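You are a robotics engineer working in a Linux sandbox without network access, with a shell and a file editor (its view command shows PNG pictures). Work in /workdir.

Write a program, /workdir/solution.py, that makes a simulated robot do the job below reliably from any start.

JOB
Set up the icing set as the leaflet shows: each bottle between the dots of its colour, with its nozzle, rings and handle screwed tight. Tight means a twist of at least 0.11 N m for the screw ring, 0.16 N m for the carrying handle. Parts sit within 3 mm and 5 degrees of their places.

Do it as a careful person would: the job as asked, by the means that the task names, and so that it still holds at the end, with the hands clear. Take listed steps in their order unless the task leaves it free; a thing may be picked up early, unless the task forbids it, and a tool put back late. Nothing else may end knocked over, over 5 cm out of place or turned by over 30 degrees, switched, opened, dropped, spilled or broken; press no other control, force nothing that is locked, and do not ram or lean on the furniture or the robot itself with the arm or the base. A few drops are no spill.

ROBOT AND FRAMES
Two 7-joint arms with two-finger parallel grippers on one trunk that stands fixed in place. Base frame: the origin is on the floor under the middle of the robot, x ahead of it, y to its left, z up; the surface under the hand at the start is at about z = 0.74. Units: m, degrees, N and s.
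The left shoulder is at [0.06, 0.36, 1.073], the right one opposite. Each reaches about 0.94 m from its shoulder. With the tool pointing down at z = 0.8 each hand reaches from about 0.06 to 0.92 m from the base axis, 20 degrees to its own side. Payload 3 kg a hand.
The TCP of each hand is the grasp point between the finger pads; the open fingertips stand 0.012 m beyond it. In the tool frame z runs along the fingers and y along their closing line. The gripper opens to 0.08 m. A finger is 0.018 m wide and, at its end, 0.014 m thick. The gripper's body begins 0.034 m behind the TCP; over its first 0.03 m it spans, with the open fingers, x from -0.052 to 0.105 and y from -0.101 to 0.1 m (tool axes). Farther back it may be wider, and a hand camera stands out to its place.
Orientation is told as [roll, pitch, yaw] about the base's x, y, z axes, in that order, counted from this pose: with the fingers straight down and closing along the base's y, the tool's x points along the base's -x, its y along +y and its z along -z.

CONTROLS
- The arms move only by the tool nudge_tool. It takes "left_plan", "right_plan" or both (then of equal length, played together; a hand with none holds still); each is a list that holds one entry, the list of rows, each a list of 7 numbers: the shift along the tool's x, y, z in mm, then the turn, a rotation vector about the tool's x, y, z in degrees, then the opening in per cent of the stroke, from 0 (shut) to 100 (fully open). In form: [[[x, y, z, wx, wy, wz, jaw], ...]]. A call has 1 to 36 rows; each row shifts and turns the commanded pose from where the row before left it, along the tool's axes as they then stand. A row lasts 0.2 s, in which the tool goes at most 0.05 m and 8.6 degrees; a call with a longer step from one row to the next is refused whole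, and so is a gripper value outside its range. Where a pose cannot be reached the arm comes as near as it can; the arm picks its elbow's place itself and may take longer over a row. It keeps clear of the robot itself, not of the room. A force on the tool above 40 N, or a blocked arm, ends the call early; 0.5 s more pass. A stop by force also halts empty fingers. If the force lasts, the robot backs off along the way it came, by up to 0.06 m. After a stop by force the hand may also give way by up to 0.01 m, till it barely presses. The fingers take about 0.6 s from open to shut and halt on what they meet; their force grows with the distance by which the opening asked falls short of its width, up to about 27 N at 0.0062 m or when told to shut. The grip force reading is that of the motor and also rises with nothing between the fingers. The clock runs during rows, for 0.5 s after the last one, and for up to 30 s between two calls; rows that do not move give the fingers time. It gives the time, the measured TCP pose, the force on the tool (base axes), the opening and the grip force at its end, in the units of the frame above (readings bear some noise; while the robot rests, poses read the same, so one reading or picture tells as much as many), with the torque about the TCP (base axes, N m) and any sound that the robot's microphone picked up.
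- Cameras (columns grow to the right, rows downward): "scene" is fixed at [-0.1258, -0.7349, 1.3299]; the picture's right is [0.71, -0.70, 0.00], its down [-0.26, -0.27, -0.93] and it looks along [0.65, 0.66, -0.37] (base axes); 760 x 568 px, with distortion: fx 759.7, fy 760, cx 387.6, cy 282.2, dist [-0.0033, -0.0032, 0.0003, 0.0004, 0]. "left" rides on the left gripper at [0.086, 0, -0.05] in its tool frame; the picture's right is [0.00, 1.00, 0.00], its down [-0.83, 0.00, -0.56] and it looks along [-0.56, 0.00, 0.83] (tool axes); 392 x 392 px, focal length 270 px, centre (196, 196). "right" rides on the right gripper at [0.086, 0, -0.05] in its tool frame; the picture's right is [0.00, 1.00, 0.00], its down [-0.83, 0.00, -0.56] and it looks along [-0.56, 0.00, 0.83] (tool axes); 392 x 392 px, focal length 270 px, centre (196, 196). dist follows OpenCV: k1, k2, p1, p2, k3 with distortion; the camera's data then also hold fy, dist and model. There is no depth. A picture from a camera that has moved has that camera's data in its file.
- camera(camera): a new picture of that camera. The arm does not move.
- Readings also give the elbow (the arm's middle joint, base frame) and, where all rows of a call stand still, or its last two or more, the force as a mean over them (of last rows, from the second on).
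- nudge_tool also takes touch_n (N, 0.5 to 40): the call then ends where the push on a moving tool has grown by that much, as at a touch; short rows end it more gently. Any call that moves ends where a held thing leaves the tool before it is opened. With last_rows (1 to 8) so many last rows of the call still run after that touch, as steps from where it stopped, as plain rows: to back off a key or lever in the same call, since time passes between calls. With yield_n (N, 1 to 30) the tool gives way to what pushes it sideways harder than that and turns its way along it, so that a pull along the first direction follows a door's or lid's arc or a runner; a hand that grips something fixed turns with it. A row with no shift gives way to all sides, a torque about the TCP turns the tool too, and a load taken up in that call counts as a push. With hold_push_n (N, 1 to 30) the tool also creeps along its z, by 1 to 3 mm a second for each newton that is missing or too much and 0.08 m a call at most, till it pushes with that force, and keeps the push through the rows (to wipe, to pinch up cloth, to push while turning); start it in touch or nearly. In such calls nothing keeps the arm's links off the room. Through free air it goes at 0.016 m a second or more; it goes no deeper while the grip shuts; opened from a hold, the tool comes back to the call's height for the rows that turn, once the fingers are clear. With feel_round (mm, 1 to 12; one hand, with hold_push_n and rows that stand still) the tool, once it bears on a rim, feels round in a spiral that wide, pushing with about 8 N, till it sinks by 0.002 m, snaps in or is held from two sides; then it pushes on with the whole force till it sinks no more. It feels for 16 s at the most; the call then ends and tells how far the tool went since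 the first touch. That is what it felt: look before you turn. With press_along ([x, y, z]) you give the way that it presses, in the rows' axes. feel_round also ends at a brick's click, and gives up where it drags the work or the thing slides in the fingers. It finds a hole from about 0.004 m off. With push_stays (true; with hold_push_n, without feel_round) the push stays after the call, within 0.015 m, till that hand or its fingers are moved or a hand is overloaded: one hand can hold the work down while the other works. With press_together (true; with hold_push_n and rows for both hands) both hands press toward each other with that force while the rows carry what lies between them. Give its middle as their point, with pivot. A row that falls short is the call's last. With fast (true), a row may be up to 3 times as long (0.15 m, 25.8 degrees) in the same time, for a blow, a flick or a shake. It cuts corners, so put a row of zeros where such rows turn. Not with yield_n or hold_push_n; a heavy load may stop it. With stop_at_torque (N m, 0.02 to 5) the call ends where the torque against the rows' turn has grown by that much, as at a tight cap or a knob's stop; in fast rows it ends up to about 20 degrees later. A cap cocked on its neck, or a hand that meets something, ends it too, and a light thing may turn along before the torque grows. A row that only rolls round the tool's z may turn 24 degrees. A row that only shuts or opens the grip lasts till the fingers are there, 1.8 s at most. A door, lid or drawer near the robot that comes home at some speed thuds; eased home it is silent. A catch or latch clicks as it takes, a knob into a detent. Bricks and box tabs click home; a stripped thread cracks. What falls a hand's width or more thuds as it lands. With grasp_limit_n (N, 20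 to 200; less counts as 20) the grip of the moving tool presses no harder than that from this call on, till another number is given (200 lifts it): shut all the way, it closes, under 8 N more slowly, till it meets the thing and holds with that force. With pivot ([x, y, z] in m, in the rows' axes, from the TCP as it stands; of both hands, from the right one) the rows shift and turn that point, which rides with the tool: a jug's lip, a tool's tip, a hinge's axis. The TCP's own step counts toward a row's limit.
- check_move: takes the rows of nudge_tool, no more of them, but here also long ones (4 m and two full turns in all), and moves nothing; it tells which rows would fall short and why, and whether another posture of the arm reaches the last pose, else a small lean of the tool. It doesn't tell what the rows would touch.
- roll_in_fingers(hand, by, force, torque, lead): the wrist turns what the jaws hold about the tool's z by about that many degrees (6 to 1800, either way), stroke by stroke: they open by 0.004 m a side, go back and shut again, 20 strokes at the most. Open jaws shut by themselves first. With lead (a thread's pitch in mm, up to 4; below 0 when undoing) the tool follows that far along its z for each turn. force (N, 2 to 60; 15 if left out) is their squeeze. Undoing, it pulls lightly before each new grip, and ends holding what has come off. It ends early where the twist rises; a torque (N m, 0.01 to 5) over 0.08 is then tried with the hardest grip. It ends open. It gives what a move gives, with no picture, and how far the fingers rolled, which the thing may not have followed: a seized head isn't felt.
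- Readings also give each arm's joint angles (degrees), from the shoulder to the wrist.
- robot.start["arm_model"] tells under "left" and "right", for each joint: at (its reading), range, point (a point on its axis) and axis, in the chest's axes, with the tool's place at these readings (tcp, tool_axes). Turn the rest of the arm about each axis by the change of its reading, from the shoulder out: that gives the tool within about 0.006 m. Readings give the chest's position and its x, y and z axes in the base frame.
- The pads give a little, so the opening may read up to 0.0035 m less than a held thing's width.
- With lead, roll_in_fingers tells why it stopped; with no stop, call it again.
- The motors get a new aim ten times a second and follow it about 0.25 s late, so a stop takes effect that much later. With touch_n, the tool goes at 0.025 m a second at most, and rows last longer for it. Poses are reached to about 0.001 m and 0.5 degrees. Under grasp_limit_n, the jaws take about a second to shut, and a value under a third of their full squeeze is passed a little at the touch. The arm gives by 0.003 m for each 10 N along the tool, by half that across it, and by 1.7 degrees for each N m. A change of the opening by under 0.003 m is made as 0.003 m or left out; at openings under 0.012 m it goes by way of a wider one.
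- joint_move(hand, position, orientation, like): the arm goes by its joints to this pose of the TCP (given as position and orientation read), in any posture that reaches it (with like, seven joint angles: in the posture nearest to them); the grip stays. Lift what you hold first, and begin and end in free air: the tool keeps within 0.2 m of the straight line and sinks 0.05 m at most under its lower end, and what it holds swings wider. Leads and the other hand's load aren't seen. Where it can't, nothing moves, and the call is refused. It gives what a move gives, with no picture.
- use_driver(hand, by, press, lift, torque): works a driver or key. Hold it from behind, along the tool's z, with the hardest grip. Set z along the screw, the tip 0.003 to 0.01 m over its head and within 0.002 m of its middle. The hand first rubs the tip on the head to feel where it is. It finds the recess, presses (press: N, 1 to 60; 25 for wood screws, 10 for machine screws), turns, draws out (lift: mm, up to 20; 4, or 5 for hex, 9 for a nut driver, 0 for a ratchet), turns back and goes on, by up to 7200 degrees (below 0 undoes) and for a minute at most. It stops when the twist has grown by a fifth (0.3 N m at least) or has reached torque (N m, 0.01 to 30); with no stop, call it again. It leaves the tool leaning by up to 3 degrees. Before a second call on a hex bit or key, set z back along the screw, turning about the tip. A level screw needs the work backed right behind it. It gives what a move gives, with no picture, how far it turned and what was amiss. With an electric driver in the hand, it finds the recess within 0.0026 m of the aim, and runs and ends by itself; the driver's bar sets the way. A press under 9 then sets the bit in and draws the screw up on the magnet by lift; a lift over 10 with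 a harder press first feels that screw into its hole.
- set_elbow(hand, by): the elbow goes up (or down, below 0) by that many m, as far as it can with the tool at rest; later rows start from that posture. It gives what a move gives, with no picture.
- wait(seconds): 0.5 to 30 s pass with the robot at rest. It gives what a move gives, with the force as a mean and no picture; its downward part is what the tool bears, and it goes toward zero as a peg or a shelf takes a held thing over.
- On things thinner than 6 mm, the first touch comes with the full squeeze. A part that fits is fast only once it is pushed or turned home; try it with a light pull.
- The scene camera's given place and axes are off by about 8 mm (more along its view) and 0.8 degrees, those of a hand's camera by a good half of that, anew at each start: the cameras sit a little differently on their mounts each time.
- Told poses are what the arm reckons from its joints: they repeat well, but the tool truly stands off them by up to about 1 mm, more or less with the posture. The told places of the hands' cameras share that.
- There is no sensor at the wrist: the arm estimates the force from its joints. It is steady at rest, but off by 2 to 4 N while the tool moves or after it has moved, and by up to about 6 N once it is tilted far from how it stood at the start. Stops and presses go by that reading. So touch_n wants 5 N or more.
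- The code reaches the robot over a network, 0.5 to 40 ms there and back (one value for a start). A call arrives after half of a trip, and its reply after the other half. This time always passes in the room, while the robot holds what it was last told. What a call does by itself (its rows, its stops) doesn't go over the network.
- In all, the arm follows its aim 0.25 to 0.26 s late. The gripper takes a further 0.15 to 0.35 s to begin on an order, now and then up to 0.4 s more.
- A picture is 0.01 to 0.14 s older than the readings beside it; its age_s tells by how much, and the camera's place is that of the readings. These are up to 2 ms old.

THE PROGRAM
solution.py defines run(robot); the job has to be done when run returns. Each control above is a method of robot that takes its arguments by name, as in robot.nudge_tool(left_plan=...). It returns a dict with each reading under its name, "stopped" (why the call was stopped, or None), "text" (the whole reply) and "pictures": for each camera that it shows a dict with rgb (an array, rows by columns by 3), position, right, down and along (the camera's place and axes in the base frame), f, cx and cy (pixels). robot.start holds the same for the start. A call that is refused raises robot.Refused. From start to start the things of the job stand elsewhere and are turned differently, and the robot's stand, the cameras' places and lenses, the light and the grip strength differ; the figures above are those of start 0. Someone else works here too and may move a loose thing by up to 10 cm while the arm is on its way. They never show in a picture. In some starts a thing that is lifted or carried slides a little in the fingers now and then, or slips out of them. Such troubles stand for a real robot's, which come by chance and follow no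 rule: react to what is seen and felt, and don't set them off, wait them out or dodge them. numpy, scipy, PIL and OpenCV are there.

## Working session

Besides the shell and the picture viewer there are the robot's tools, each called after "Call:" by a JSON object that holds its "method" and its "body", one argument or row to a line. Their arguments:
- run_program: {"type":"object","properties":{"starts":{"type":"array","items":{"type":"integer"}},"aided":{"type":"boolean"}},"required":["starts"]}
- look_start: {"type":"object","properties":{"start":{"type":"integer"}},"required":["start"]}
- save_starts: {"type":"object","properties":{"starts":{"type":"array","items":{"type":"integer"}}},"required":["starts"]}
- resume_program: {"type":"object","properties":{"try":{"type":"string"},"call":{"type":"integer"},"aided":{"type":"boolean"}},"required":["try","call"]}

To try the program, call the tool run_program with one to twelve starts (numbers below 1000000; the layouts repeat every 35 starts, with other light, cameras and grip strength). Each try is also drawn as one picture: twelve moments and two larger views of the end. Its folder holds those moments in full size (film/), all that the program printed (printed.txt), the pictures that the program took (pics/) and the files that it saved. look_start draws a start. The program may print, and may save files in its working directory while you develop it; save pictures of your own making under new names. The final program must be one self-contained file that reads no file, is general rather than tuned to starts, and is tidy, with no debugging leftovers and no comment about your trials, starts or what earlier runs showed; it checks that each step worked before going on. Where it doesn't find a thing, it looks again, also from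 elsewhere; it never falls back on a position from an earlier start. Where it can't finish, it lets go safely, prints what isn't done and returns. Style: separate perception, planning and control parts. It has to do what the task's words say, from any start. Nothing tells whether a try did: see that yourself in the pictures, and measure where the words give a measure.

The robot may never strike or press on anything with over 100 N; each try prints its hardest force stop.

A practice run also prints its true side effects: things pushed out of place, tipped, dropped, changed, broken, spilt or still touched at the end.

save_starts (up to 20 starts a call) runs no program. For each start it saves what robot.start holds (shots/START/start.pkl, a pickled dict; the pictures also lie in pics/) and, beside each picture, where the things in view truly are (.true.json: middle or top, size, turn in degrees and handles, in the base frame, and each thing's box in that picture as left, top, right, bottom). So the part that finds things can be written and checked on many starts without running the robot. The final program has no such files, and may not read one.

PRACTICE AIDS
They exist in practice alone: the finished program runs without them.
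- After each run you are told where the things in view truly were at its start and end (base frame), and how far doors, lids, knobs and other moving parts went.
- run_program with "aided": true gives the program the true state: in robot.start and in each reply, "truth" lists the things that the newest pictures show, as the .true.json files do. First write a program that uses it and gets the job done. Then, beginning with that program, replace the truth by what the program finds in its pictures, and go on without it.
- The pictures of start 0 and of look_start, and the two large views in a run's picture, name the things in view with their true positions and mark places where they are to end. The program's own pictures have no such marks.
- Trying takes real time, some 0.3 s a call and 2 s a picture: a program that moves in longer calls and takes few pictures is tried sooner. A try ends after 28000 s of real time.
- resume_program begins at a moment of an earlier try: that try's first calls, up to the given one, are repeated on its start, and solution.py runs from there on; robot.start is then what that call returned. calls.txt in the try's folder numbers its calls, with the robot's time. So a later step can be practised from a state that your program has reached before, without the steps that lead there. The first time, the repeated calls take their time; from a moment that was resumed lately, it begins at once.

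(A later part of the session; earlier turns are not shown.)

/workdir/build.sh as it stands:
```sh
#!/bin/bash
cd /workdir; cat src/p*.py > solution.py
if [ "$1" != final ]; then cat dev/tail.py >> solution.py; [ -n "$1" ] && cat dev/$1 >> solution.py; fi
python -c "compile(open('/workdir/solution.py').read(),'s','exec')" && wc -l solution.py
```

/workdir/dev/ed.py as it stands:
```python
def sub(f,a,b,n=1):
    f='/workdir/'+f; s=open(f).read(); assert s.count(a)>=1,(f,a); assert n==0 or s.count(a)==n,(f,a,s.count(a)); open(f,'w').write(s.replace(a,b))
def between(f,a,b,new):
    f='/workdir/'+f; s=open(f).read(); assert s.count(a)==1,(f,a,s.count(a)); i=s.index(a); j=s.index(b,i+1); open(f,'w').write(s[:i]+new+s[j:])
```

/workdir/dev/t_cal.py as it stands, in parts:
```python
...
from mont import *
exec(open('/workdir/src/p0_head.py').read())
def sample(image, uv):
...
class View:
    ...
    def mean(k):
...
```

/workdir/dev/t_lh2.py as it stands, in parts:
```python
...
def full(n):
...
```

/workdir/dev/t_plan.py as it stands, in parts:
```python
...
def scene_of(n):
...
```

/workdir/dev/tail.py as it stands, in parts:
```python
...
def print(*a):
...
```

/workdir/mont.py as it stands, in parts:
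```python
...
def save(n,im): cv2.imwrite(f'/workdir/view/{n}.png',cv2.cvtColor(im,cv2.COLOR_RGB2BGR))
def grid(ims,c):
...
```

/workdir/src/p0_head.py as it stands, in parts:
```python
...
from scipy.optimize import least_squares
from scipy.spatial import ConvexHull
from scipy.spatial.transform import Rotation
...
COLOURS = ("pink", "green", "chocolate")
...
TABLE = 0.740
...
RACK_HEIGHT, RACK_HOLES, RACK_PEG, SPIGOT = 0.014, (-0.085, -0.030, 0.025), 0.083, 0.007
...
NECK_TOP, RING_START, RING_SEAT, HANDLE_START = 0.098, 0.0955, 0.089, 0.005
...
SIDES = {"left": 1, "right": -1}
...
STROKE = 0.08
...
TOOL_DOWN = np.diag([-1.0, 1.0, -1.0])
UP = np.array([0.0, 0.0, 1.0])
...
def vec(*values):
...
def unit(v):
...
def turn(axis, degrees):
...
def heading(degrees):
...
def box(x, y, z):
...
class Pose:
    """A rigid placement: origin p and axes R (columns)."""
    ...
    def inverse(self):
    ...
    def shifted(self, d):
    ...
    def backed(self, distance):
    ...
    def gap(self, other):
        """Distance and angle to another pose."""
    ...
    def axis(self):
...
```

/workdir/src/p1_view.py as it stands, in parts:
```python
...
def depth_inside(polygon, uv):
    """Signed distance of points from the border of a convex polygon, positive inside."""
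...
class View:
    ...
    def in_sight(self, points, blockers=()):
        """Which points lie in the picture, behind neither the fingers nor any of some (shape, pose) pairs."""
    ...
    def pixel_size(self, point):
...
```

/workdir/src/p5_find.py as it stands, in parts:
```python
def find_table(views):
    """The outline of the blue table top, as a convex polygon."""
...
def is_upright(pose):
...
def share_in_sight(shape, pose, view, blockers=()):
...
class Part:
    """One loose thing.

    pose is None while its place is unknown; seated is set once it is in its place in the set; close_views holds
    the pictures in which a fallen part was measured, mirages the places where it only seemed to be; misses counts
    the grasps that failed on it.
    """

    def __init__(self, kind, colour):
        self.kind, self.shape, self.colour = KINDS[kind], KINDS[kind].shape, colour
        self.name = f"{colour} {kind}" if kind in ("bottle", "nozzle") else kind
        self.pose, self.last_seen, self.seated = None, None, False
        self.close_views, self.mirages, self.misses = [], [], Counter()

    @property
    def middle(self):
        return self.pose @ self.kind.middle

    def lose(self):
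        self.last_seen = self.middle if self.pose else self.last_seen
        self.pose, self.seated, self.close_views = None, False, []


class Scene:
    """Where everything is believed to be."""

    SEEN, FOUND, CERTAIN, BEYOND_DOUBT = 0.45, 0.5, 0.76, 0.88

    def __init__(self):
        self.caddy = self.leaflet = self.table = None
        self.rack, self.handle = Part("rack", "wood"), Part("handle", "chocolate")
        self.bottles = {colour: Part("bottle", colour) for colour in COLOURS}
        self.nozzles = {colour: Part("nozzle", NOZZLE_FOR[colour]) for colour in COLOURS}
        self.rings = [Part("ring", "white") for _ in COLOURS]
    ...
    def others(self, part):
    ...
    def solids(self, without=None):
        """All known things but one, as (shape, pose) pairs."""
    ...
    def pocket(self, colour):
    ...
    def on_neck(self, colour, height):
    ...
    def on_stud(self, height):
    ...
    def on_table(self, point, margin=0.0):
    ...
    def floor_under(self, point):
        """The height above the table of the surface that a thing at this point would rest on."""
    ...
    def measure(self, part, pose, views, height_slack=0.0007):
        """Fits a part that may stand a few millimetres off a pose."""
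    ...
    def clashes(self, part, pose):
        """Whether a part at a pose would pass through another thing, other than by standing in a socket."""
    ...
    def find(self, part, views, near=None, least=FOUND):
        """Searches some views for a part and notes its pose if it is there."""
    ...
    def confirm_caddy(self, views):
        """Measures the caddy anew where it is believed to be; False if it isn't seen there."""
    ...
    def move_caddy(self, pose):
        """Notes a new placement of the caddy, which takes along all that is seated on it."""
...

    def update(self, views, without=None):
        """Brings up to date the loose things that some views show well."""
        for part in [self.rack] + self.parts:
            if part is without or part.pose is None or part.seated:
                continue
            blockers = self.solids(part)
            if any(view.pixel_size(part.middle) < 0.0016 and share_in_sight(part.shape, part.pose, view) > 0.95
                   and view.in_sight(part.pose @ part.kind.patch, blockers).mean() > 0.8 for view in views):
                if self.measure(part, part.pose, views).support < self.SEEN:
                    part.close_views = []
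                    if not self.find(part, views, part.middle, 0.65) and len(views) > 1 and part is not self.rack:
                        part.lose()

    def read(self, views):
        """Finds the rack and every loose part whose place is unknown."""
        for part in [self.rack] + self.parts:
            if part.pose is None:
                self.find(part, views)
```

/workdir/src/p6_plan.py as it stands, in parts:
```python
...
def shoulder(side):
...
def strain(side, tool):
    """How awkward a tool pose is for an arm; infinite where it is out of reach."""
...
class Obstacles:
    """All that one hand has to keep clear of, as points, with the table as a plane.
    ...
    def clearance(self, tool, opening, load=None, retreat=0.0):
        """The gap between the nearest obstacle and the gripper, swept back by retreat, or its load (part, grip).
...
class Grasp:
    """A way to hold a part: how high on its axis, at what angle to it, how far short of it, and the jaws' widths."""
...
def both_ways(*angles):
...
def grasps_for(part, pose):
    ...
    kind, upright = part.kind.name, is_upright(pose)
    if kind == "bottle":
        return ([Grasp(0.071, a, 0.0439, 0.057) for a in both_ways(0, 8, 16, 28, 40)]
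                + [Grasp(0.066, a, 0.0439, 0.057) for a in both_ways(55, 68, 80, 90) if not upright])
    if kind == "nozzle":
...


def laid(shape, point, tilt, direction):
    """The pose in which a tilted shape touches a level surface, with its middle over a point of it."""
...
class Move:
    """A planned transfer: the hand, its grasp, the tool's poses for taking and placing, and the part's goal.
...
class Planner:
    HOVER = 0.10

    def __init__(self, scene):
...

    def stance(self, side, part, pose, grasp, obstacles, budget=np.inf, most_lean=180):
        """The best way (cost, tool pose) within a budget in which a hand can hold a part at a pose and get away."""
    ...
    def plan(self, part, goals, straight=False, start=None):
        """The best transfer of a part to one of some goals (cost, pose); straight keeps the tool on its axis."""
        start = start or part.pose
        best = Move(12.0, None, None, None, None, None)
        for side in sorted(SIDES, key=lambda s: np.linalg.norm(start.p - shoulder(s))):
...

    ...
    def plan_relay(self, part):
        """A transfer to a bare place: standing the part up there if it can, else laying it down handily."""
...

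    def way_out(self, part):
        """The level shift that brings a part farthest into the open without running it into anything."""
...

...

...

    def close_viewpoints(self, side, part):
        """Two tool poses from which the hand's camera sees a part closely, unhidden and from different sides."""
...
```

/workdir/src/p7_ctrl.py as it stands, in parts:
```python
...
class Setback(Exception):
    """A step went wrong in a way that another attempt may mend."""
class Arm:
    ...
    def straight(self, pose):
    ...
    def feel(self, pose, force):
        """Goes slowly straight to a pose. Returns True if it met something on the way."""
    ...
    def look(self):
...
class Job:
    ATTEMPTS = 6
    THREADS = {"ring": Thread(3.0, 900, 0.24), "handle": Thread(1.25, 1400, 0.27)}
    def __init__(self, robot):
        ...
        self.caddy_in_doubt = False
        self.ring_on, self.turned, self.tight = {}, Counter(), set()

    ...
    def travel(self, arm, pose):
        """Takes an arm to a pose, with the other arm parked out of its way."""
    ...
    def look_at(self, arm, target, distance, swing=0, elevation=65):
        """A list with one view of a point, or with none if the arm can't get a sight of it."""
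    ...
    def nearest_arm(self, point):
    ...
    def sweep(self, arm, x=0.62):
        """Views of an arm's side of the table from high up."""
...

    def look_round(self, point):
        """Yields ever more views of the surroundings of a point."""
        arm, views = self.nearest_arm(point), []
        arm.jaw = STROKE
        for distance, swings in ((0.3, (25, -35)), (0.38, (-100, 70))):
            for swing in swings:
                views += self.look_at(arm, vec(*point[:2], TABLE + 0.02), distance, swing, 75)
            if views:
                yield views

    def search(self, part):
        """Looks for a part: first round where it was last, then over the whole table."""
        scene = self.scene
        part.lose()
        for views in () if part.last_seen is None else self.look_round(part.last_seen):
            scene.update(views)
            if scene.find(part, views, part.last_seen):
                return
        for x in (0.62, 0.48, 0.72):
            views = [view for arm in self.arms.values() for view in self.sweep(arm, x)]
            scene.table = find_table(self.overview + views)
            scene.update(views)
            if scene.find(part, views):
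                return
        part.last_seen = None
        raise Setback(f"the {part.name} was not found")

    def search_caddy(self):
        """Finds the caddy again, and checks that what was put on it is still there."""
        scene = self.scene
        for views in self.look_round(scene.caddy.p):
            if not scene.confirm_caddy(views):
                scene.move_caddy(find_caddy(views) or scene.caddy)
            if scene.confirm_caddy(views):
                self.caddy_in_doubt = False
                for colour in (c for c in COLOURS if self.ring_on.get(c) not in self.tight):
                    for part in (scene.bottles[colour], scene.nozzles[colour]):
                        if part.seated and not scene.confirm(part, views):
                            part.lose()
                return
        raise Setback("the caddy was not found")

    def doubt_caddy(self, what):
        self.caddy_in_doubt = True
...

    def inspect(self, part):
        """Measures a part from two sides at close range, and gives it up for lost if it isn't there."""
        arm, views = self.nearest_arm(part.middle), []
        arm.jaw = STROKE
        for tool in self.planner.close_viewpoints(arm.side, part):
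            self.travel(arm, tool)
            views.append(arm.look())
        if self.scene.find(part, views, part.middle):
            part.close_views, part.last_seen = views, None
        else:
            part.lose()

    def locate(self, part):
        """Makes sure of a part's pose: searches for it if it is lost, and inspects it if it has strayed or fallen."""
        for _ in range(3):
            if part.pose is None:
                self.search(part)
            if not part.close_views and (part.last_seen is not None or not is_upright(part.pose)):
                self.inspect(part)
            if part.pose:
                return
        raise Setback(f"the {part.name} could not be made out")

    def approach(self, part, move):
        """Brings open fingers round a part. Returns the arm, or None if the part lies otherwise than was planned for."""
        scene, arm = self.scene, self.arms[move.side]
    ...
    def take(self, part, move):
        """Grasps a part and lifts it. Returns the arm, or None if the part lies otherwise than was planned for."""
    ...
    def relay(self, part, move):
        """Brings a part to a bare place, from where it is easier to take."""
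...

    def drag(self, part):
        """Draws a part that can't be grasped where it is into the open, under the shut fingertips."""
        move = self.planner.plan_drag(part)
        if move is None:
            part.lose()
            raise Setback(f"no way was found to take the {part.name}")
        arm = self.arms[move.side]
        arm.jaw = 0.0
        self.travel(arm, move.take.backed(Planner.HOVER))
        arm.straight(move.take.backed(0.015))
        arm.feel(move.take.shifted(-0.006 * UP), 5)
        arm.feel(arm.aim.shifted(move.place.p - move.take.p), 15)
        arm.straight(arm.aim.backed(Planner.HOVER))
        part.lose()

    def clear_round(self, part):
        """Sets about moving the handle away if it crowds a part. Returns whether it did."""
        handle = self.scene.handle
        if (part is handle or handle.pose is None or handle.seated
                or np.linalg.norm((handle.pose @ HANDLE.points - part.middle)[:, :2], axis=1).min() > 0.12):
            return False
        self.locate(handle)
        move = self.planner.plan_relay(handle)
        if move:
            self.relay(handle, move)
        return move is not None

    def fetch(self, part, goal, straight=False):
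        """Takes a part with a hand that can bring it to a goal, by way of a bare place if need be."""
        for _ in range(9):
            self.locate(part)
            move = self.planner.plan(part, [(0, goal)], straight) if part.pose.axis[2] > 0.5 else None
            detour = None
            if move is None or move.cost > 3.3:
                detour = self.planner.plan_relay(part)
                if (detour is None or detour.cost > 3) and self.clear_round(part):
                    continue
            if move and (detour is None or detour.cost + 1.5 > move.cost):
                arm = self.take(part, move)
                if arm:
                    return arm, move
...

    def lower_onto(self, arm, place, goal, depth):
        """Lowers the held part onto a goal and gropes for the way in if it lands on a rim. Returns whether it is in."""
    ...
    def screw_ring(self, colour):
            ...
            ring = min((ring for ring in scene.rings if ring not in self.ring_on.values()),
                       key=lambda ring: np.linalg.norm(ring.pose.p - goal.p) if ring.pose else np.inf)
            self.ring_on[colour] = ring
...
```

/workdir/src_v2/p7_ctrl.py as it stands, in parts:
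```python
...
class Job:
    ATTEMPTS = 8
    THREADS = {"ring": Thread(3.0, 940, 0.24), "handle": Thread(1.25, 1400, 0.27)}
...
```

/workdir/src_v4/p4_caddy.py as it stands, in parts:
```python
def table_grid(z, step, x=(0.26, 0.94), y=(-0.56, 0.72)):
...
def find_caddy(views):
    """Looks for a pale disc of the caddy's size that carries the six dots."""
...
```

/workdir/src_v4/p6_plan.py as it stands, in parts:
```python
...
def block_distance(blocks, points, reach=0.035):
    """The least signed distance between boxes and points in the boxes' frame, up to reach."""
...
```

```bash
cd /workdir/dev; cat > e1.py <<'E'
from ed import *
# perception
sub('src/p5_find.py','''        self.last_seen = self.middle if self.pose else self.last_seen
        self.pose,''','''        if self.pose and self.last_seen is None:
            self.last_seen = self.middle
        self.pose,''')
sub('src/p5_find.py','''    pose is None while its place is unknown; seated is set once it is in its place in the set; close_views holds
    the pictures in which a fallen part was measured, mirages the places where it only seemed to be; misses counts
    the grasps that failed on it.
''','''    pose is None while its place is unknown, and last_seen is set from its loss until it is made out again; seated
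    is set once it is in its place in the set; close_views holds the pictures in which a fallen part was measured,
    mirages the places where it only seemed to be; misses counts the grasps that failed on it.
''')
sub('src/p5_find.py','SEEN, FOUND, CERTAIN, BEYOND_DOUBT = 0.45, 0.5, 0.76, 0.88','HINTED, SEEN, FOUND, CERTAIN, BEYOND_DOUBT = 0.33, 0.45, 0.55, 0.76, 0.88')
between('src/p5_find.py','    def update(self, views, without=None):','    def read(','''    def update(self, views, without=None):
        """Brings up to date the loose things that some views show well. Returns whether any of them has moved."""
        moved = False
        for part in [self.rack] + self.parts:
            if part is without or part.pose is None or part.seated:
                continue
            blockers = self.solids(part)
            if any(view.pixel_size(part.middle) < 0.0016 and share_in_sight(part.shape, part.pose, view) > 0.95
                   and view.in_sight(part.pose @ part.kind.patch, blockers).mean() > 0.8 for view in views):
                if self.measure(part, part.pose, views).support < self.SEEN:
                    moved, part.close_views = True, []
                    if not self.find(part, views, part.middle, 0.65) and len(views) > 1 and part is not self.rack:
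                        part.lose()
        return moved

    def recover(self, part, views, near, least):
        """Searches some views for a lost part, and again if they show that its neighbours have moved."""
        self.find(part, views, near, least)
        if self.update(views, part):
            part.pose = None
            self.find(part, views, near, least)
        return part.pose is not None

''')
sub('src/p5_find.py','''            if part.pose is None:
                self.find(part, views)''','''            if part.pose is None and not self.find(part, views) and self.find(part, views, least=self.HINTED):
                part.last_seen = part.middle''')
# planning
sub('src/p6_plan.py','''                + [Grasp(0.066, a, 0.0439, 0.057) for a in both_ways(55, 68, 80, 90) if not upright])''',
'''                + [Grasp(h, a, 0.0439, 0.055, short) for short in (0, 0.012) for h in (0.066, 0.045, 0.022)
                   for a in both_ways(55, 68, 80, 90, 105, 125) if not upright])''')
between('src/p6_plan.py','    def way_out(self, part):','    def close_viewpoints(','''    def plan_clearing(self, part, cost):
        """A loose neighbour that is worth moving aside, as a part could then be taken at well under some cost."""
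        def cost_without(things):
            poses = [thing.pose for thing in things]
            for thing in things:
                thing.pose = None
            move = self.plan_relay(part)
            for thing, pose in zip(things, poses):
                thing.pose = pose
            return move.cost if move else np.inf

        def distance(other):
            return np.linalg.norm((other.pose @ other.shape.points - part.middle)[:, :2], axis=1).min()

        near = [other for other in self.scene.others(part)
                if not other.seated and distance(other) < 0.05 + 0.6 * other.shape.height and self.plan_relay(other)]
        if not near or cost_without(near) + 1.5 >= cost:
            return None
        return min(near, key=lambda other: (cost_without([other]), distance(other) - other.shape.height))

    def ways_out(self, part):
        """Level shifts that bring a part into the open without running it into anything, best first."""
        things = np.vstack([pose @ shape.skin for shape, pose in self.scene.solids(part)])
        things = things[things[:, 2] > (part.pose @ part.shape.points)[:, 2].min() + 0.004]

        def worth(shift):
            gaps = np.array([block_distance(part.shape.boxes, part.pose.shifted(share * shift).inverse() @ things, 0.06)
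                             for share in np.linspace(0, 1, 7)])
            end = part.middle + shift
            reach = min(np.linalg.norm((end - shoulder(side))[:2]) for side in SIDES)
            return (gaps[-1] + 6 * min(gaps.min() - min(gaps[0], 0.004), 0) + 0.01 * abs(unit(shift) @ part.pose.axis)
                    - 0.15 * np.linalg.norm(end[:2] - (0.55, 0.05)) - max(reach - 0.72, 0)
                    - (not self.scene.on_table(end, 0.01)))

        return sorted((length * heading(direction) for length in (0.04, 0.08, 0.13) for direction in range(0, 360, 15)),
                      key=worth, reverse=True)

    def plan_drag(self, part):
        """A stroke in which the shut fingertips press on a part that can't be grasped and draw it into the open."""
        skin, tips = part.pose @ part.shape.skin, box((-0.009, 0.009), (-0.012, 0.012), (0.011,))
        top = vec(*part.middle[:2], skin[np.linalg.norm((skin - part.middle)[:, :2], axis=1) < 0.006, 2].max())
        obstacles = {side: Obstacles(self.scene, side, part) for side in SIDES}
        options = []
        for side, lean, toward, yaw in itertools.product(SIDES, (0, 12, 24, 36, 48), range(0, 360, 30), range(0, 360, 30)):
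            if lean or not toward:
                R = turn(heading(toward), lean) @ turn(UP, yaw) @ TOOL_DOWN
                tool = Pose(top - R @ np.average(tips, 0, np.exp(-tips @ R[2] / 0.002)), R)
                options.append((0.03 * lean + max(strain(side, tool), strain(side, tool.backed(self.HOVER))), side, tool))

        def clear(side, tool):
            return strain(side, tool) < np.inf and obstacles[side].clearance(tool, 0, retreat=self.HOVER) > 0.003

        options = sorted((option for option in options if option[0] < np.inf and clear(*option[1:])), key=lambda o: o[0])
        for shift in self.ways_out(part)[:12]:
            for cost, side, tool in options:
                if all(clear(side, tool.shifted(share * shift)) for share in (1, 0.75, 0.5, 0.25)):
                    return Move(cost, side, None, tool, tool.shifted(shift), part.pose.shifted(shift))
        return None

''')
# control
between('src/p7_ctrl.py','    def look_round(self, point):','    def doubt_caddy(','''    def look_round(self, point):
        """Yields ever more views of the surroundings of a point."""
        arm, views = self.nearest_arm(point), []
        arm.jaw = STROKE
        for distance, stances in ((0.3, ((40, 62), (-45, 62))), (0.38, ((-100, 75), (75, 55)))):
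            for swing, elevation in stances:
                views += self.look_at(arm, vec(*point[:2], TABLE + 0.02), distance, swing, elevation)
            if views:
                yield views

    def search(self, part):
        """Looks for a part: first round where it was last, then over the whole table."""
        scene = self.scene
        part.lose()
        for views in () if part.last_seen is None else self.look_round(part.last_seen):
            if scene.recover(part, views, part.last_seen, Scene.FOUND if len(views) < 3 else Scene.HINTED):
                return
        for x in (0.62, 0.48, 0.76):
            views = [view for arm in self.arms.values() for view in self.sweep(arm, x)]
            scene.table = find_table(self.overview + views)
            if scene.recover(part, views, None, Scene.SEEN):
                part.last_seen = part.middle
                return
        part.last_seen, part.mirages = None, []
        raise Setback(f"the {part.name} was not found")

    def search_caddy(self):
        """Finds the caddy again, and checks that what was put on it is still there."""
        scene = self.scene
        for views in self.look_round(scene.caddy.p):
            if not scene.confirm_caddy(views):
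                scene.move_caddy(find_caddy(views) or scene.caddy)
            if scene.confirm_caddy(views):
                self.caddy_in_doubt = False
                for colour in (c for c in COLOURS if self.ring_on.get(c) not in self.tight):
                    for part in (part for part in (scene.bottles[colour], scene.nozzles[colour]) if part.seated):
                        fit = scene.measure(part, part.pose, views)
                        if fit.seen > 0.3 and fit.support < Scene.SEEN:
                            part.lose()
                return
        raise Setback("the caddy was not found")

''')
between('src/p7_ctrl.py','    def inspect(self, part):','    def approach(','''    def inspect(self, part):
        """Measures a part from two sides at close range, and gives it up for lost if it isn't there."""
        arm, views, point = self.nearest_arm(part.middle), [], part.middle
        arm.jaw = STROKE
        for tool in self.planner.close_viewpoints(arm.side, part):
            self.travel(arm, tool)
            views.append(arm.look())
        if not self.scene.find(part, views, point):
            part.mirages.append(point)
            part.lose()
        elif np.linalg.norm(part.middle - point) < 0.03:
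            part.close_views, part.last_seen, part.mirages = views, None, []

    def locate(self, part):
        """Makes sure of a part's pose: searches for it if it is lost, and inspects it if it has strayed or fallen."""
        for _ in range(6):
            if part.pose is None:
                self.search(part)
            elif part.close_views or part.last_seen is None and is_upright(part.pose):
                return
            else:
                self.inspect(part)
        raise Setback(f"the {part.name} could not be made out")

''')
between('src/p7_ctrl.py','    def drag(self, part):','    def lower_onto(','''    def drag(self, part):
        """Draws a part that can't be grasped where it is into the open, under the shut fingertips."""
        move = self.planner.plan_drag(part)
        if move is None:
            part.lose()
            raise Setback(f"no way was found to take the {part.name}")
        arm = self.arms[move.side]
        arm.jaw = 0.0
        self.travel(arm, move.take.backed(Planner.HOVER))
        arm.straight(move.take.backed(0.015))
        arm.feel(move.take.shifted(0.006 * UP), 6)
        if arm.feel(move.take.shifted(-0.006 * UP), 6):
            arm.straight(arm.aim.shifted(-0.002 * UP))
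        arm.feel(arm.aim.shifted(move.place.p - move.take.p), 15)
        part.pose = part.pose.shifted((arm.pose.p - move.take.p) * vec(1, 1, 0))
        arm.straight(arm.aim.backed(Planner.HOVER))
        part.lose()

    def make_room(self, part, detour):
        """Moves a neighbour aside if that makes a part much easier to take. Returns whether it set about it."""
        other = self.planner.plan_clearing(part, detour.cost if detour else np.inf)
        if other:
            self.locate(other)
            move = self.planner.plan_relay(other)
            if move:
                self.relay(other, move)
        return other is not None

    def fetch(self, part, goal, straight=False):
        """Takes a part with a hand that can bring it to a goal, by way of a bare place if need be."""
        for _ in range(10):
            self.locate(part)
            move = self.planner.plan(part, [(0, goal)], straight) if part.pose.axis[2] > 0.5 else None
            detour = self.planner.plan_relay(part) if move is None or move.cost > 3.3 else None
            best = min((option for option in (move, detour) if option), key=lambda option: option.cost, default=None)
            if (best is None or best.cost > 3.3) and self.make_room(part, best):
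                continue
            if move and (detour is None or detour.cost + 1.5 > move.cost):
                arm = self.take(part, move)
                if arm:
                    return arm, move
            elif detour:
                self.relay(part, detour)
            else:
                self.drag(part)
        raise Setback(f"the {part.name} could not be brought within reach")

''')
sub('src/p7_ctrl.py','ATTEMPTS = 6','ATTEMPTS = 8')
E
python e1.py; cd ..; ./build.sh x_drop.py; cat dev/t_plan.py | head -30
```

```text
2313 solution.py
from lib import *
import json,time
def scene_of(n):
    T=json.load(open(f'/workdir/shots/{n}/pics/000_scene.true.json'))['things']; S=Scene(); rings=list(S.rings)
    S.table=np.array([[.3,-.4],[.99,-.4],[.99,.7],[.3,.7]])
    for t in T:
        nm=t['name']; c=np.array(t['centre']); base=Pose(vec(c[0],c[1],t['foot_top_z'][0]),turn(UP,t['yaw']))
        if 'caddy' in nm: S.caddy=Pose(base.p,turn(UP,t['yaw']-90))
        elif 'leaflet' in nm: R=turn(UP,t['yaw']+90); S.leaflet=Pose(base.p-R[:,0]*.0965,R)
        elif 'rack' in nm: S.rack.pose=base
        elif 'bottle' in nm: S.bottles[nm.split()[0]].pose=base
        elif 'nozzle' in nm: [p for p in S.nozzles.values() if p.colour in nm][0].pose=Pose(base.p)
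        elif 'ring' in nm: rings.pop().pose=Pose(base.p)
        elif 'handle' in nm: S.handle.pose=Pose(base.p) if t['tilt']<5 else None; S.ht=t
    return S
def d(m): return m and '%s%.1f/%d'%(m.side[0],m.cost,m.grasp.angle)
if __name__=='__main__':
  for n in map(int,sys.argv[1:]):
    S=scene_of(n); Pl=Planner(S); out=[]; t0=time.time()
    if any(p.pose is None for p in S.parts if p is not S.handle) or S.caddy is None or S.leaflet is None: print(n,'missing'); continue
    def step(part,goal,straight=False):
        m=Pl.plan(part,[(0,goal)],straight); s=d(m)
        if m is None or m.cost>3:
            r=Pl.plan_relay(part); m2=r and Pl.plan(part,[(0,goal)],straight,r.goal); s='[%s|%s+%s]'%(s,d(r),d(m2))
        out.append(s); part.pose=goal; part.seated=True
    for c in COLOURS: step(S.bottles[c],S.pocket(c))
    for c in COLOURS: step(S.nozzles[c],S.on_neck(c,NECK_TOP-SPIGOT))
    for c in COLOURS: step(min([r for r in S.rings if not r.seated],key=lambda r:np.linalg.norm(r.pose.p-S.bottles[c].pose.p)),S.on_neck(c,RING_SEAT),True)
    if S.handle.pose: step(S.handle,S.on_stud(0),True)
    print(n,'%.0fs'%(time.time()-t0),*out,flush=True)
```

```bash
cd /workdir/dev; cat > e2.py <<'E'
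from ed import *
sub('src/p7_ctrl.py','''            if (best is None or best.cost > 3.3) and self.make_room(part, best):
                continue
''','''            if (best is None or best.cost > 3.3) and self.make_room(part, best):
                continue
''')
between('src/p7_ctrl.py','    def make_room(self, part, detour):','    def fetch(','''    def make_room(self, part, move):
        """Moves a neighbour aside if that makes a part much easier to take. Returns whether it set about it.

        The first time, the part is only put off, as the other steps may clear the way.
        """
        other = self.planner.plan_clearing(part, move.cost if move else np.inf)
        if other and other.kind is part.kind and part not in self.put_off:
            self.put_off.add(part)
            raise Setback(f"the {part.name} is hemmed in")
        if other:
            self.locate(other)
            move = self.planner.plan_relay(other)
            if move:
                self.relay(other, move)
        return other is not None

''')
sub('src/p7_ctrl.py','''        self.ring_on, self.turned, self.tight = {}, Counter(), set()''','''        self.ring_on, self.turned, self.tight, self.put_off = {}, Counter(), set(), set()''')
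sub('src/p7_ctrl.py','''                       key=lambda ring: np.linalg.norm(ring.pose.p - goal.p) if ring.pose else np.inf)''',
'''                       key=lambda ring: (ring.pose is None, ring in self.put_off, ring.pose and ring.pose.gap(goal)[0]))''')
E
python e2.py
ls ../shots | wc -l
cat > t_mc.py <<'E'
from t_plan import *
import multiprocessing as mp
LAY=[int(x) for x in os.listdir('/workdir/shots') if x.isdigit()]
def make(seed,kind):
    rng=np.random.default_rng(seed)
    while True:
        n=rng.choice(LAY); S=scene_of(n)
        if not(any(p.pose is None for p in S.parts) or S.caddy is None or S.leaflet is None or S.rack.pose is None): break
    steps=[(S.bottles[c],lambda c=c:S.pocket(c)) for c in COLOURS]+[(S.nozzles[c],lambda c=c:S.on_neck(c,NECK_TOP-SPIGOT)) for c in COLOURS]+[(r,lambda c=c:S.on_neck(c,RING_SEAT)) for r,c in zip(S.rings,COLOURS)]+[(S.handle,lambda:S.on_stud(0))]
    k={'bottle':0,'nozzle':3,'ring':6,'handle':9}[kind]+(rng.integers(3) if kind!='handle' else 0)
    for p,g in steps[:k]: p.pose=g(); p.seated=True
    part,goal=steps[k][0],steps[k][1](); p0=part.pose.p
    while True:
        c=p0+unit((goal.p-p0)*vec(1,1,0))*rng.uniform(0,.1)+rng.normal(0,.05,3); c[2]=TABLE
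        tilt={'bottle':90,'nozzle':106,'handle':87.5,'ring':rng.choice([0,180,180,90])}[kind]
        pose=laid(part.shape,c+S.floor_under(c)*UP,tilt,rng.uniform(0,360))
        if not S.on_table(c,.01): continue
        things=np.vstack([q@sh.skin for sh,q in S.solids(part)]); things=things[things[:,2]>c[2]+S.floor_under(c)+.002]
        if block_distance(part.shape.boxes,pose.inverse()@things)>0 and not S.clashes(part,pose): break
    part.pose=pose; return n,S,part,goal
def one(a):
    seed,kind=a; n,S,part,goal=make(seed,kind); Pl=Planner(S); out=[]; t0=time.time(); st=kind in('ring','handle'); p0=part.middle.round(3).tolist(); ok=False
    def relay(p,m):
        g=m.onward.goal if m.onward else m.goal
        if p.kind.name=='ring' and abs(g.axis[2])<.95: g=laid(p.shape,vec(*g.p[:2],TABLE),0 if g.axis[2]>0 else 180,0)
        p.pose=g
    for _ in range(10):
        move=Pl.plan(part,[(0,goal)],st) if part.pose.axis[2]>.5 else None
        detour=Pl.plan_relay(part) if move is None or move.cost>3.3 else None
        best=min((o for o in (move,detour) if o),key=lambda o:o.cost,default=None)
        if best is None or best.cost>3.3:
            o=Pl.plan_clearing(part,best.cost if best else np.inf)
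            if o: relay(o,Pl.plan_relay(o)); out.append('clear:'+o.kind.name); continue
        if move and (detour is None or detour.cost+1.5>move.cost): out.append('take%.0f'%move.cost); ok=True; break
        elif detour: relay(part,detour); out.append(('ho' if detour.onward else 'up' if is_upright(detour.goal) else 'lay')+'%.0f'%detour.cost)
        else:
            m=Pl.plan_drag(part)
            if m is None: out.append('NODRAG'); break
            part.pose=m.goal; out.append('drag%.0f'%(100*np.linalg.norm(m.place.p-m.take.p)))
            c=vec(*part.middle[:2],TABLE); part.pose=part.pose.shifted(UP*(TABLE+S.floor_under(c)-(part.pose@part.shape.points)[:,2].min()))
    return ok,seed,int(n),p0,out,time.time()-t0
if __name__=='__main__':
    kind=sys.argv[1]; N=range(int(sys.argv[2]),int(sys.argv[3]))
    with mp.Pool(2) as p: R=p.map(one,[(s,kind) for s in N],1)
    for r in R:
        if not r[0] or len(r[4])>3: print(*r[:4],*r[4],'%.0fs'%r[5])
    print(kind,sum(r[0] for r in R),'of',len(R),'drag in',sum(any('drag' in x for x in r[4]) for r in R),'clear in',sum(any('clear' in x for x in r[4]) for r in R),'mean %.0fs'%np.mean([r[5] for r in R]))
E
export OMP_NUM_THREADS=1 OPENBLAS_NUM_THREADS=1; time python t_mc.py nozzle 0 40
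```

```text
35
True 2 12 [0.648, -0.078, 0.763] clear:handle clear:nozzle ho1 take1 86s
True 4 10 [0.854, -0.052, 0.749] drag13 lay2 ho1 take0 24s
False 8 10 [0.857, -0.041, 0.749] NODRAG 15s
True 11 5 [0.748, -0.041, 0.749] drag13 drag13 lay1 ho1 take0 56s
True 12 33 [0.879, -0.157, 0.749] drag13 clear:handle ho1 take0 32s
True 16 30 [0.693, -0.079, 0.749] drag8 lay1 ho1 take0 30s
True 17 10 [0.744, -0.077, 0.749] drag13 drag13 ho1 take0 58s
False 18 10 [0.891, -0.079, 0.749] NODRAG 8s
True 21 2 [0.569, -0.06, 0.749] drag13 drag4 lay1 ho1 take0 62s
True 23 23 [0.763, -0.201, 0.749] clear:handle lay1 ho2 take1 39s
True 24 6 [0.668, -0.143, 0.749] drag8 lay1 ho1 take0 41s
True 25 29 [0.764, 0.096, 0.749] drag8 lay1 ho1 take0 32s
True 26 16 [0.851, -0.065, 0.749] drag13 lay5 ho1 take0 24s
True 30 14 [0.638, 0.097, 0.749] drag4 drag4 lay1 ho1 take0 55s
False 31 24 [0.814, -0.075, 0.749] NODRAG 21s
True 35 32 [0.679, 0.055, 0.749] drag4 drag13 drag13 ho1 take0 69s
True 39 29 [0.654, -0.11, 0.749] drag13 drag13 ho1 take0 51s
nozzle 37 of 40 drag in 13 clear in 4 mean 24s
real	8m23.907s
user	13m52.434s
sys	0m1.336s
```

```bash
cd /workdir/dev; cat > t_top.py <<'E'
from t_mc import *
def top(S,part,c=None,k=900,half=.19,extra=()):
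    c=part.middle if c is None else c; n=int(2*half*k); im=np.full((n,n,3),255,np.uint8)
    U=lambda P:np.round(np.c_[n/2-(P[:,1]-c[1])*k,n/2-(P[:,0]-c[0])*k]).astype(np.int32)
    cv2.polylines(im,[U(S.table)],True,(0,0,255),1)
    for sh,p in sorted(S.solids(),key=lambda s:(s[1]@s[0].points)[:,2].max()):
        for b in sh.bodies:
            col=(255,0,0) if p is part.pose else (0,0,0); u=U(p@b); cv2.polylines(im,[cv2.convexHull(u)],True,col,1)
    for P in extra: cv2.polylines(im,[U(P)],False,(0,160,0),1)
    return im
if __name__=='__main__':
    ims=[]
    for s in map(int,sys.argv[2:]):
        n,S,part,goal=make(s,sys.argv[1]); Pl=Planner(S); w=Pl.ways_out(part)[0]
        ims.append(lab(top(S,part,k=700,extra=[np.array([part.middle,part.middle+w])]),s))
    save('a',grid(ims,4))
E
python t_top.py nozzle 8 18 31 4 11 16 17 21 24 25 30 35
```

```text
(no output)
```

View /workdir/view/a.png

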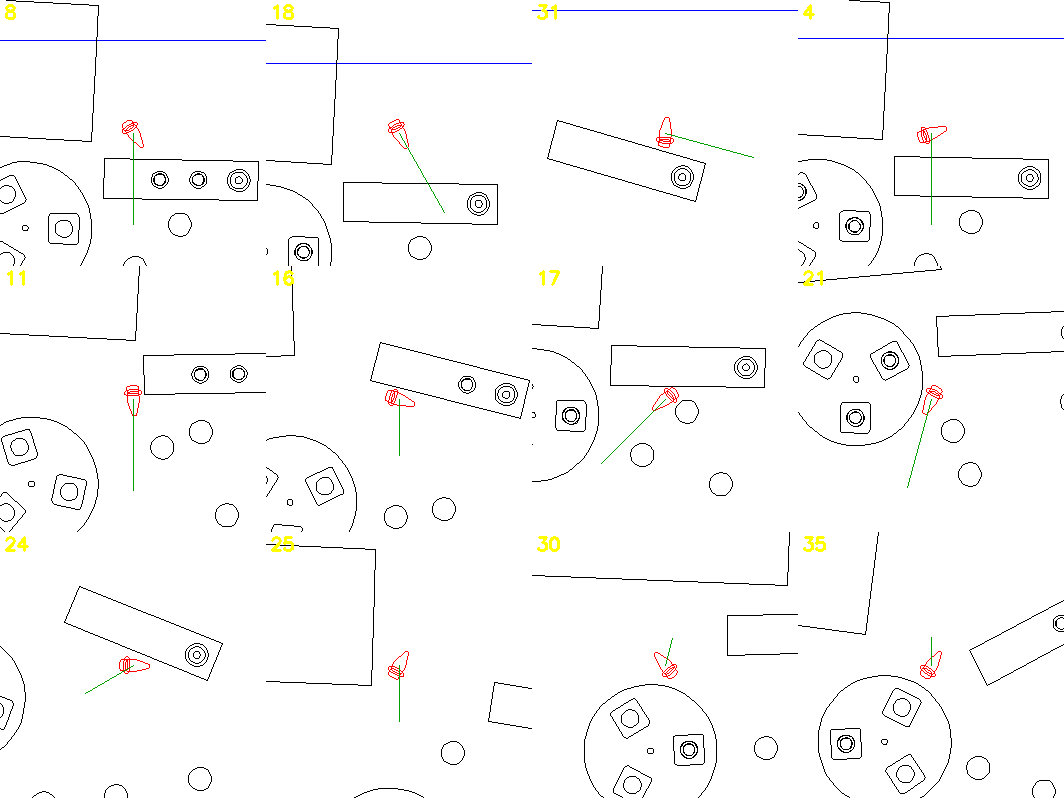

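```bash
cd /workdir/dev; cat > e3.py <<'E'
from ed import *
sub('src/p0_head.py','from scipy.spatial import ConvexHull','from scipy.spatial import ConvexHull, KDTree')
between('src/p6_plan.py','    def ways_out(self, part):','    def close_viewpoints(','''    def ways_out(self, part):
        """The level shifts that run a part into nothing, each with the way then left to open ground, best first."""
        things = np.vstack([pose @ shape.skin for shape, pose in self.scene.solids(part)])
        things = things[things[:, 2] > (part.pose @ part.shape.points)[:, 2].min() + 0.004]
        grid = table_grid(TABLE, 0.01, x=(0.26, 1.0))[..., :2]
        room, headroom = (KDTree(points[:, :2]).query(grid)[0] for points in (things, things[things[:, 2] > TABLE + 0.06]))
        inside = depth_inside(self.scene.table, grid.reshape(-1, 2)).reshape(room.shape)
        reach = np.min([np.linalg.norm(grid - shoulder(side)[:2], axis=2) for side in SIDES], 0)
        passable = (room > 0.012) & (headroom > 0.035) & (inside > 0.02)
        reached, way = passable & (room > 0.045) & (headroom > 0.1) & (reach < 0.7) & (inside > 0.04), 0 * room
        for _ in range(50):
            way += 0.01 * ~reached
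            reached = ndimage.binary_dilation(reached, mask=passable)

        def gap(shift):
            return block_distance(part.shape.boxes, part.pose.shifted(shift).inverse() @ things)

        least, options = min(gap(0 * UP), 0.002) - 0.001, []
        for direction in (heading(angle) for angle in range(0, 360, 15)):
            for length in itertools.takewhile(lambda length: gap(length * direction) > least, np.arange(1, 16) * 0.01):
                cell = np.linalg.norm(grid - (part.middle + length * direction)[:2], axis=2).argmin()
                if length > 0.025:
                    options.append((way.flat[cell] + 0.1 * length * (2 - abs(direction @ part.pose.axis)), length * direction))
        return sorted(options, key=lambda o: o[0])

    def plan_drag(self, part):
        """A stroke in which the shut fingertips press on a part that can't be grasped and draw it into the open."""
        skin, tips = part.pose @ part.shape.skin, box((-0.009, 0.009), (-0.012, 0.012), (0.011,))
        top = vec(*part.middle[:2], skin[np.linalg.norm((skin - part.middle)[:, :2], axis=1) < 0.006, 2].max())
        obstacles = {side: Obstacles(self.scene, side, part) for side in SIDES}

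        def clear(side, tool):
            return strain(side, tool) < np.inf and obstacles[side].clearance(tool, 0, retreat=self.HOVER) > 0.003

        stances = []
        for side, lean, toward, yaw in itertools.product(SIDES, range(0, 49, 12), range(0, 360, 30), range(0, 360, 30)):
            R = turn(heading(toward), lean) @ turn(UP, yaw) @ TOOL_DOWN
            tool = Pose(top - R @ np.average(tips, 0, np.exp(-tips @ R[2] / 0.002)), R)
            if (lean or not toward) and clear(side, tool):
                stances.append((0.03 * lean + max(strain(side, tool), strain(side, tool.backed(self.HOVER))), side, tool))
        stances = sorted((stance for stance in stances if stance[0] < np.inf), key=lambda s: s[0])[:60]
        for (way, shift), (_, side, tool) in itertools.product(self.ways_out(part), stances):
            if all(clear(side, tool.shifted(share * shift)) for share in (1, 0.75, 0.5, 0.25)):
                return Move(self.DRAG_COST + 30 * way, side, None, tool, tool.shifted(shift), part.pose.shifted(shift))
        return None

''')
sub('src/p6_plan.py','''    HOVER = 0.10
''','''    HOVER, DRAG_COST = 0.10, 12.0
''')
sub('src/p6_plan.py','best = Move(12.0, None','best = Move(self.DRAG_COST, None')
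sub('src/p6_plan.py','''            move = self.plan_relay(part)
            for thing, pose''','''            move = self.plan_relay(part) or self.plan_drag(part)
            for thing, pose''')
between('src/p7_ctrl.py','    def drag(self, part):','        arm = self.arms[move.side]','''    def drag(self, part, move):
        """Draws a part that can't be grasped where it is into the open, under the shut fingertips."""
''')
between('src/p7_ctrl.py','    def fetch(self, part','    def lower_onto(','''    def fetch(self, part, goal, straight=False):
        """Takes a part with a hand that can bring it to a goal, by way of a bare place if need be."""
        planner = self.planner
        for _ in range(10):
            self.locate(part)
            direct = planner.plan(part, [(0, goal)], straight) if part.pose.axis[2] > 0.5 else None
            move = direct
            if direct is None or direct.cost > 3.3:
                detour = planner.plan_relay(part)
                move = detour if detour and (direct is None or detour.cost + 1.5 < direct.cost) else direct
                move = move or planner.plan_drag(part)
                if (move is None or move.cost > 3.3) and self.make_room(part, move):
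                    continue
            if move is None:
                part.lose()
                raise Setback(f"no way was found to take the {part.name}")
            if move is not direct:
                (self.relay if move.grasp else self.drag)(part, move)
            elif self.take(part, move):
                return self.arms[move.side], move
        raise Setback(f"the {part.name} could not be brought within reach")

''')
s=open('t_mc.py').read()
i=s.index("        move=Pl.plan(part"); j=s.index("    return ok")
s=s[:i]+'''        direct=Pl.plan(part,[(0,goal)],st) if part.pose.axis[2]>.5 else None; move=direct
        if direct is None or direct.cost>3.3:
            detour=Pl.plan_relay(part); move=detour if detour and (direct is None or detour.cost+1.5<direct.cost) else direct
            move=move or Pl.plan_drag(part)
            if move is None or move.cost>3.3:
                o=Pl.plan_clearing(part,move.cost if move else np.inf)
                if o: relay(o,Pl.plan_relay(o)); out.append('clear:'+o.kind.name); continue
        if move is None: out.append('NOWAY'); break
        if move is direct: out.append('take%.0f'%move.cost); ok=True; break
        elif move.grasp: relay(part,move); out.append(('ho' if move.onward else 'up' if is_upright(move.goal) else 'lay')+'%.0f'%move.cost)
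        else:
            m=move; part.pose=m.goal; out.append('drag%.0f'%(100*np.linalg.norm(m.place.p-m.take.p)))
            c=vec(*part.middle[:2],TABLE); part.pose=part.pose.shifted(UP*(TABLE+S.floor_under(c)-(part.pose@part.shape.points)[:,2].min()))
'''+s[j:]
s=s.replace("N=range(int(sys.argv[2]),int(sys.argv[3]))","N=eval(sys.argv[2])")
open('t_mc.py','w').write(s)
E
python e3.py; export OMP_NUM_THREADS=1 OPENBLAS_NUM_THREADS=1; time python t_mc.py nozzle "[8,18,31,4,11,16,17,21,24,25,30,35]"
```

```text
True 8 10 [0.857, -0.041, 0.749] clear:nozzle drag3 clear:handle drag15 drag15 lay1 ho1 take0 97s
False 18 10 [0.891, -0.079, 0.749] NOWAY 6s
True 31 24 [0.814, -0.075, 0.749] clear:handle drag13 ho1 take0 44s
True 4 10 [0.854, -0.052, 0.749] drag3 clear:handle drag15 drag12 ho2 take0 53s
True 11 5 [0.748, -0.041, 0.749] drag15 drag3 drag3 lay1 ho1 take0 52s
True 17 10 [0.744, -0.077, 0.749] clear:ring drag5 lay1 ho1 take0 79s
True 21 2 [0.569, -0.06, 0.749] drag6 lay4 ho1 take0 51s
True 25 29 [0.764, 0.096, 0.749] drag9 lay1 ho1 take0 20s
True 30 14 [0.638, 0.097, 0.749] drag5 lay3 ho1 take0 28s
True 35 32 [0.679, 0.055, 0.749] drag13 lay2 ho1 take0 23s
nozzle 11 of 12 drag in 11 clear in 4 mean 41s
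real	4m11.056s
user	7m59.953s
sys	0m0.715s
```

```bash
cd /workdir/dev; python - <<'E'
from ed import *
sub('src/p6_plan.py','0.05 + 0.6 * other.shape.height','0.05 + other.shape.height')
sub('src/p6_plan.py','(headroom > 0.1) &','(headroom > 0.125) &')
E
export OMP_NUM_THREADS=1 OPENBLAS_NUM_THREADS=1; time python t_mc.py bottle "range(20)"; time python t_mc.py ring "range(12)"
```

```text
bottle 20 of 20 drag in 0 clear in 2 mean 4s
ring 12 of 12 drag in 1 clear in 0 mean 8s
real	0m44.007s
user	1m17.328s
sys	0m0.264s

real	0m50.923s
user	1m36.744s
sys	0m0.304s
```

```bash
cd /workdir/dev; export OMP_NUM_THREADS=1 OPENBLAS_NUM_THREADS=1; time python t_mc.py handle "range(24)"; time python t_mc.py bottle "range(20,80)"; cd ..; sed -i 's/^for _n in (\(.*\)'"'"'drag'"'"'):/for _n in (\1'"'"'drag'"'"', '"'"'make_room'"'"'):/' dev/tail.py; grep -n "^for _n" dev/tail.py
```

```text
False 18 10 [0.97, -0.224, 0.758] NOWAY 31s
handle 23 of 24 drag in 0 clear in 0 mean 5s
True 35 32 [0.61, 0.302, 0.762] clear:bottle lay1 up4 take0 17s
True 38 29 [0.624, 0.243, 0.762] clear:bottle clear:bottle lay1 up3 take0 22s
True 39 29 [0.601, 0.241, 0.762] clear:bottle lay1 lay2 up4 take0 55s
True 54 2 [0.617, 0.212, 0.762] clear:bottle lay2 up4 take0 29s
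True 56 10 [0.673, 0.226, 0.762] clear:bottle lay4 up3 take0 17s
True 58 29 [0.615, 0.286, 0.762] clear:bottle lay1 lay2 up4 take0 44s
True 75 22 [0.656, 0.233, 0.762] clear:bottle lay1 lay2 up5 take0 44s
bottle 60 of 60 drag in 2 clear in 7 mean 7s
93:for _n in ('seat_bottle', 'seat_nozzle', 'screw_ring', 'screw_handle', 'survey', 'relay', 'search', 'search_caddy', 'put_aside', 'inspect', 'tighten', 'insert', 'set_down', 'take', 'hand_over', 'resume_thread', 'drag', 'make_room'):
real	1m11.339s
user	2m6.440s
sys	0m0.213s

real	3m37.207s
user	6m34.477s
sys	0m0.348s
```

```bash
cd /workdir; cp -r src src_v5; ./build.sh x_drop.py
```

```text
2325 solution.py
```

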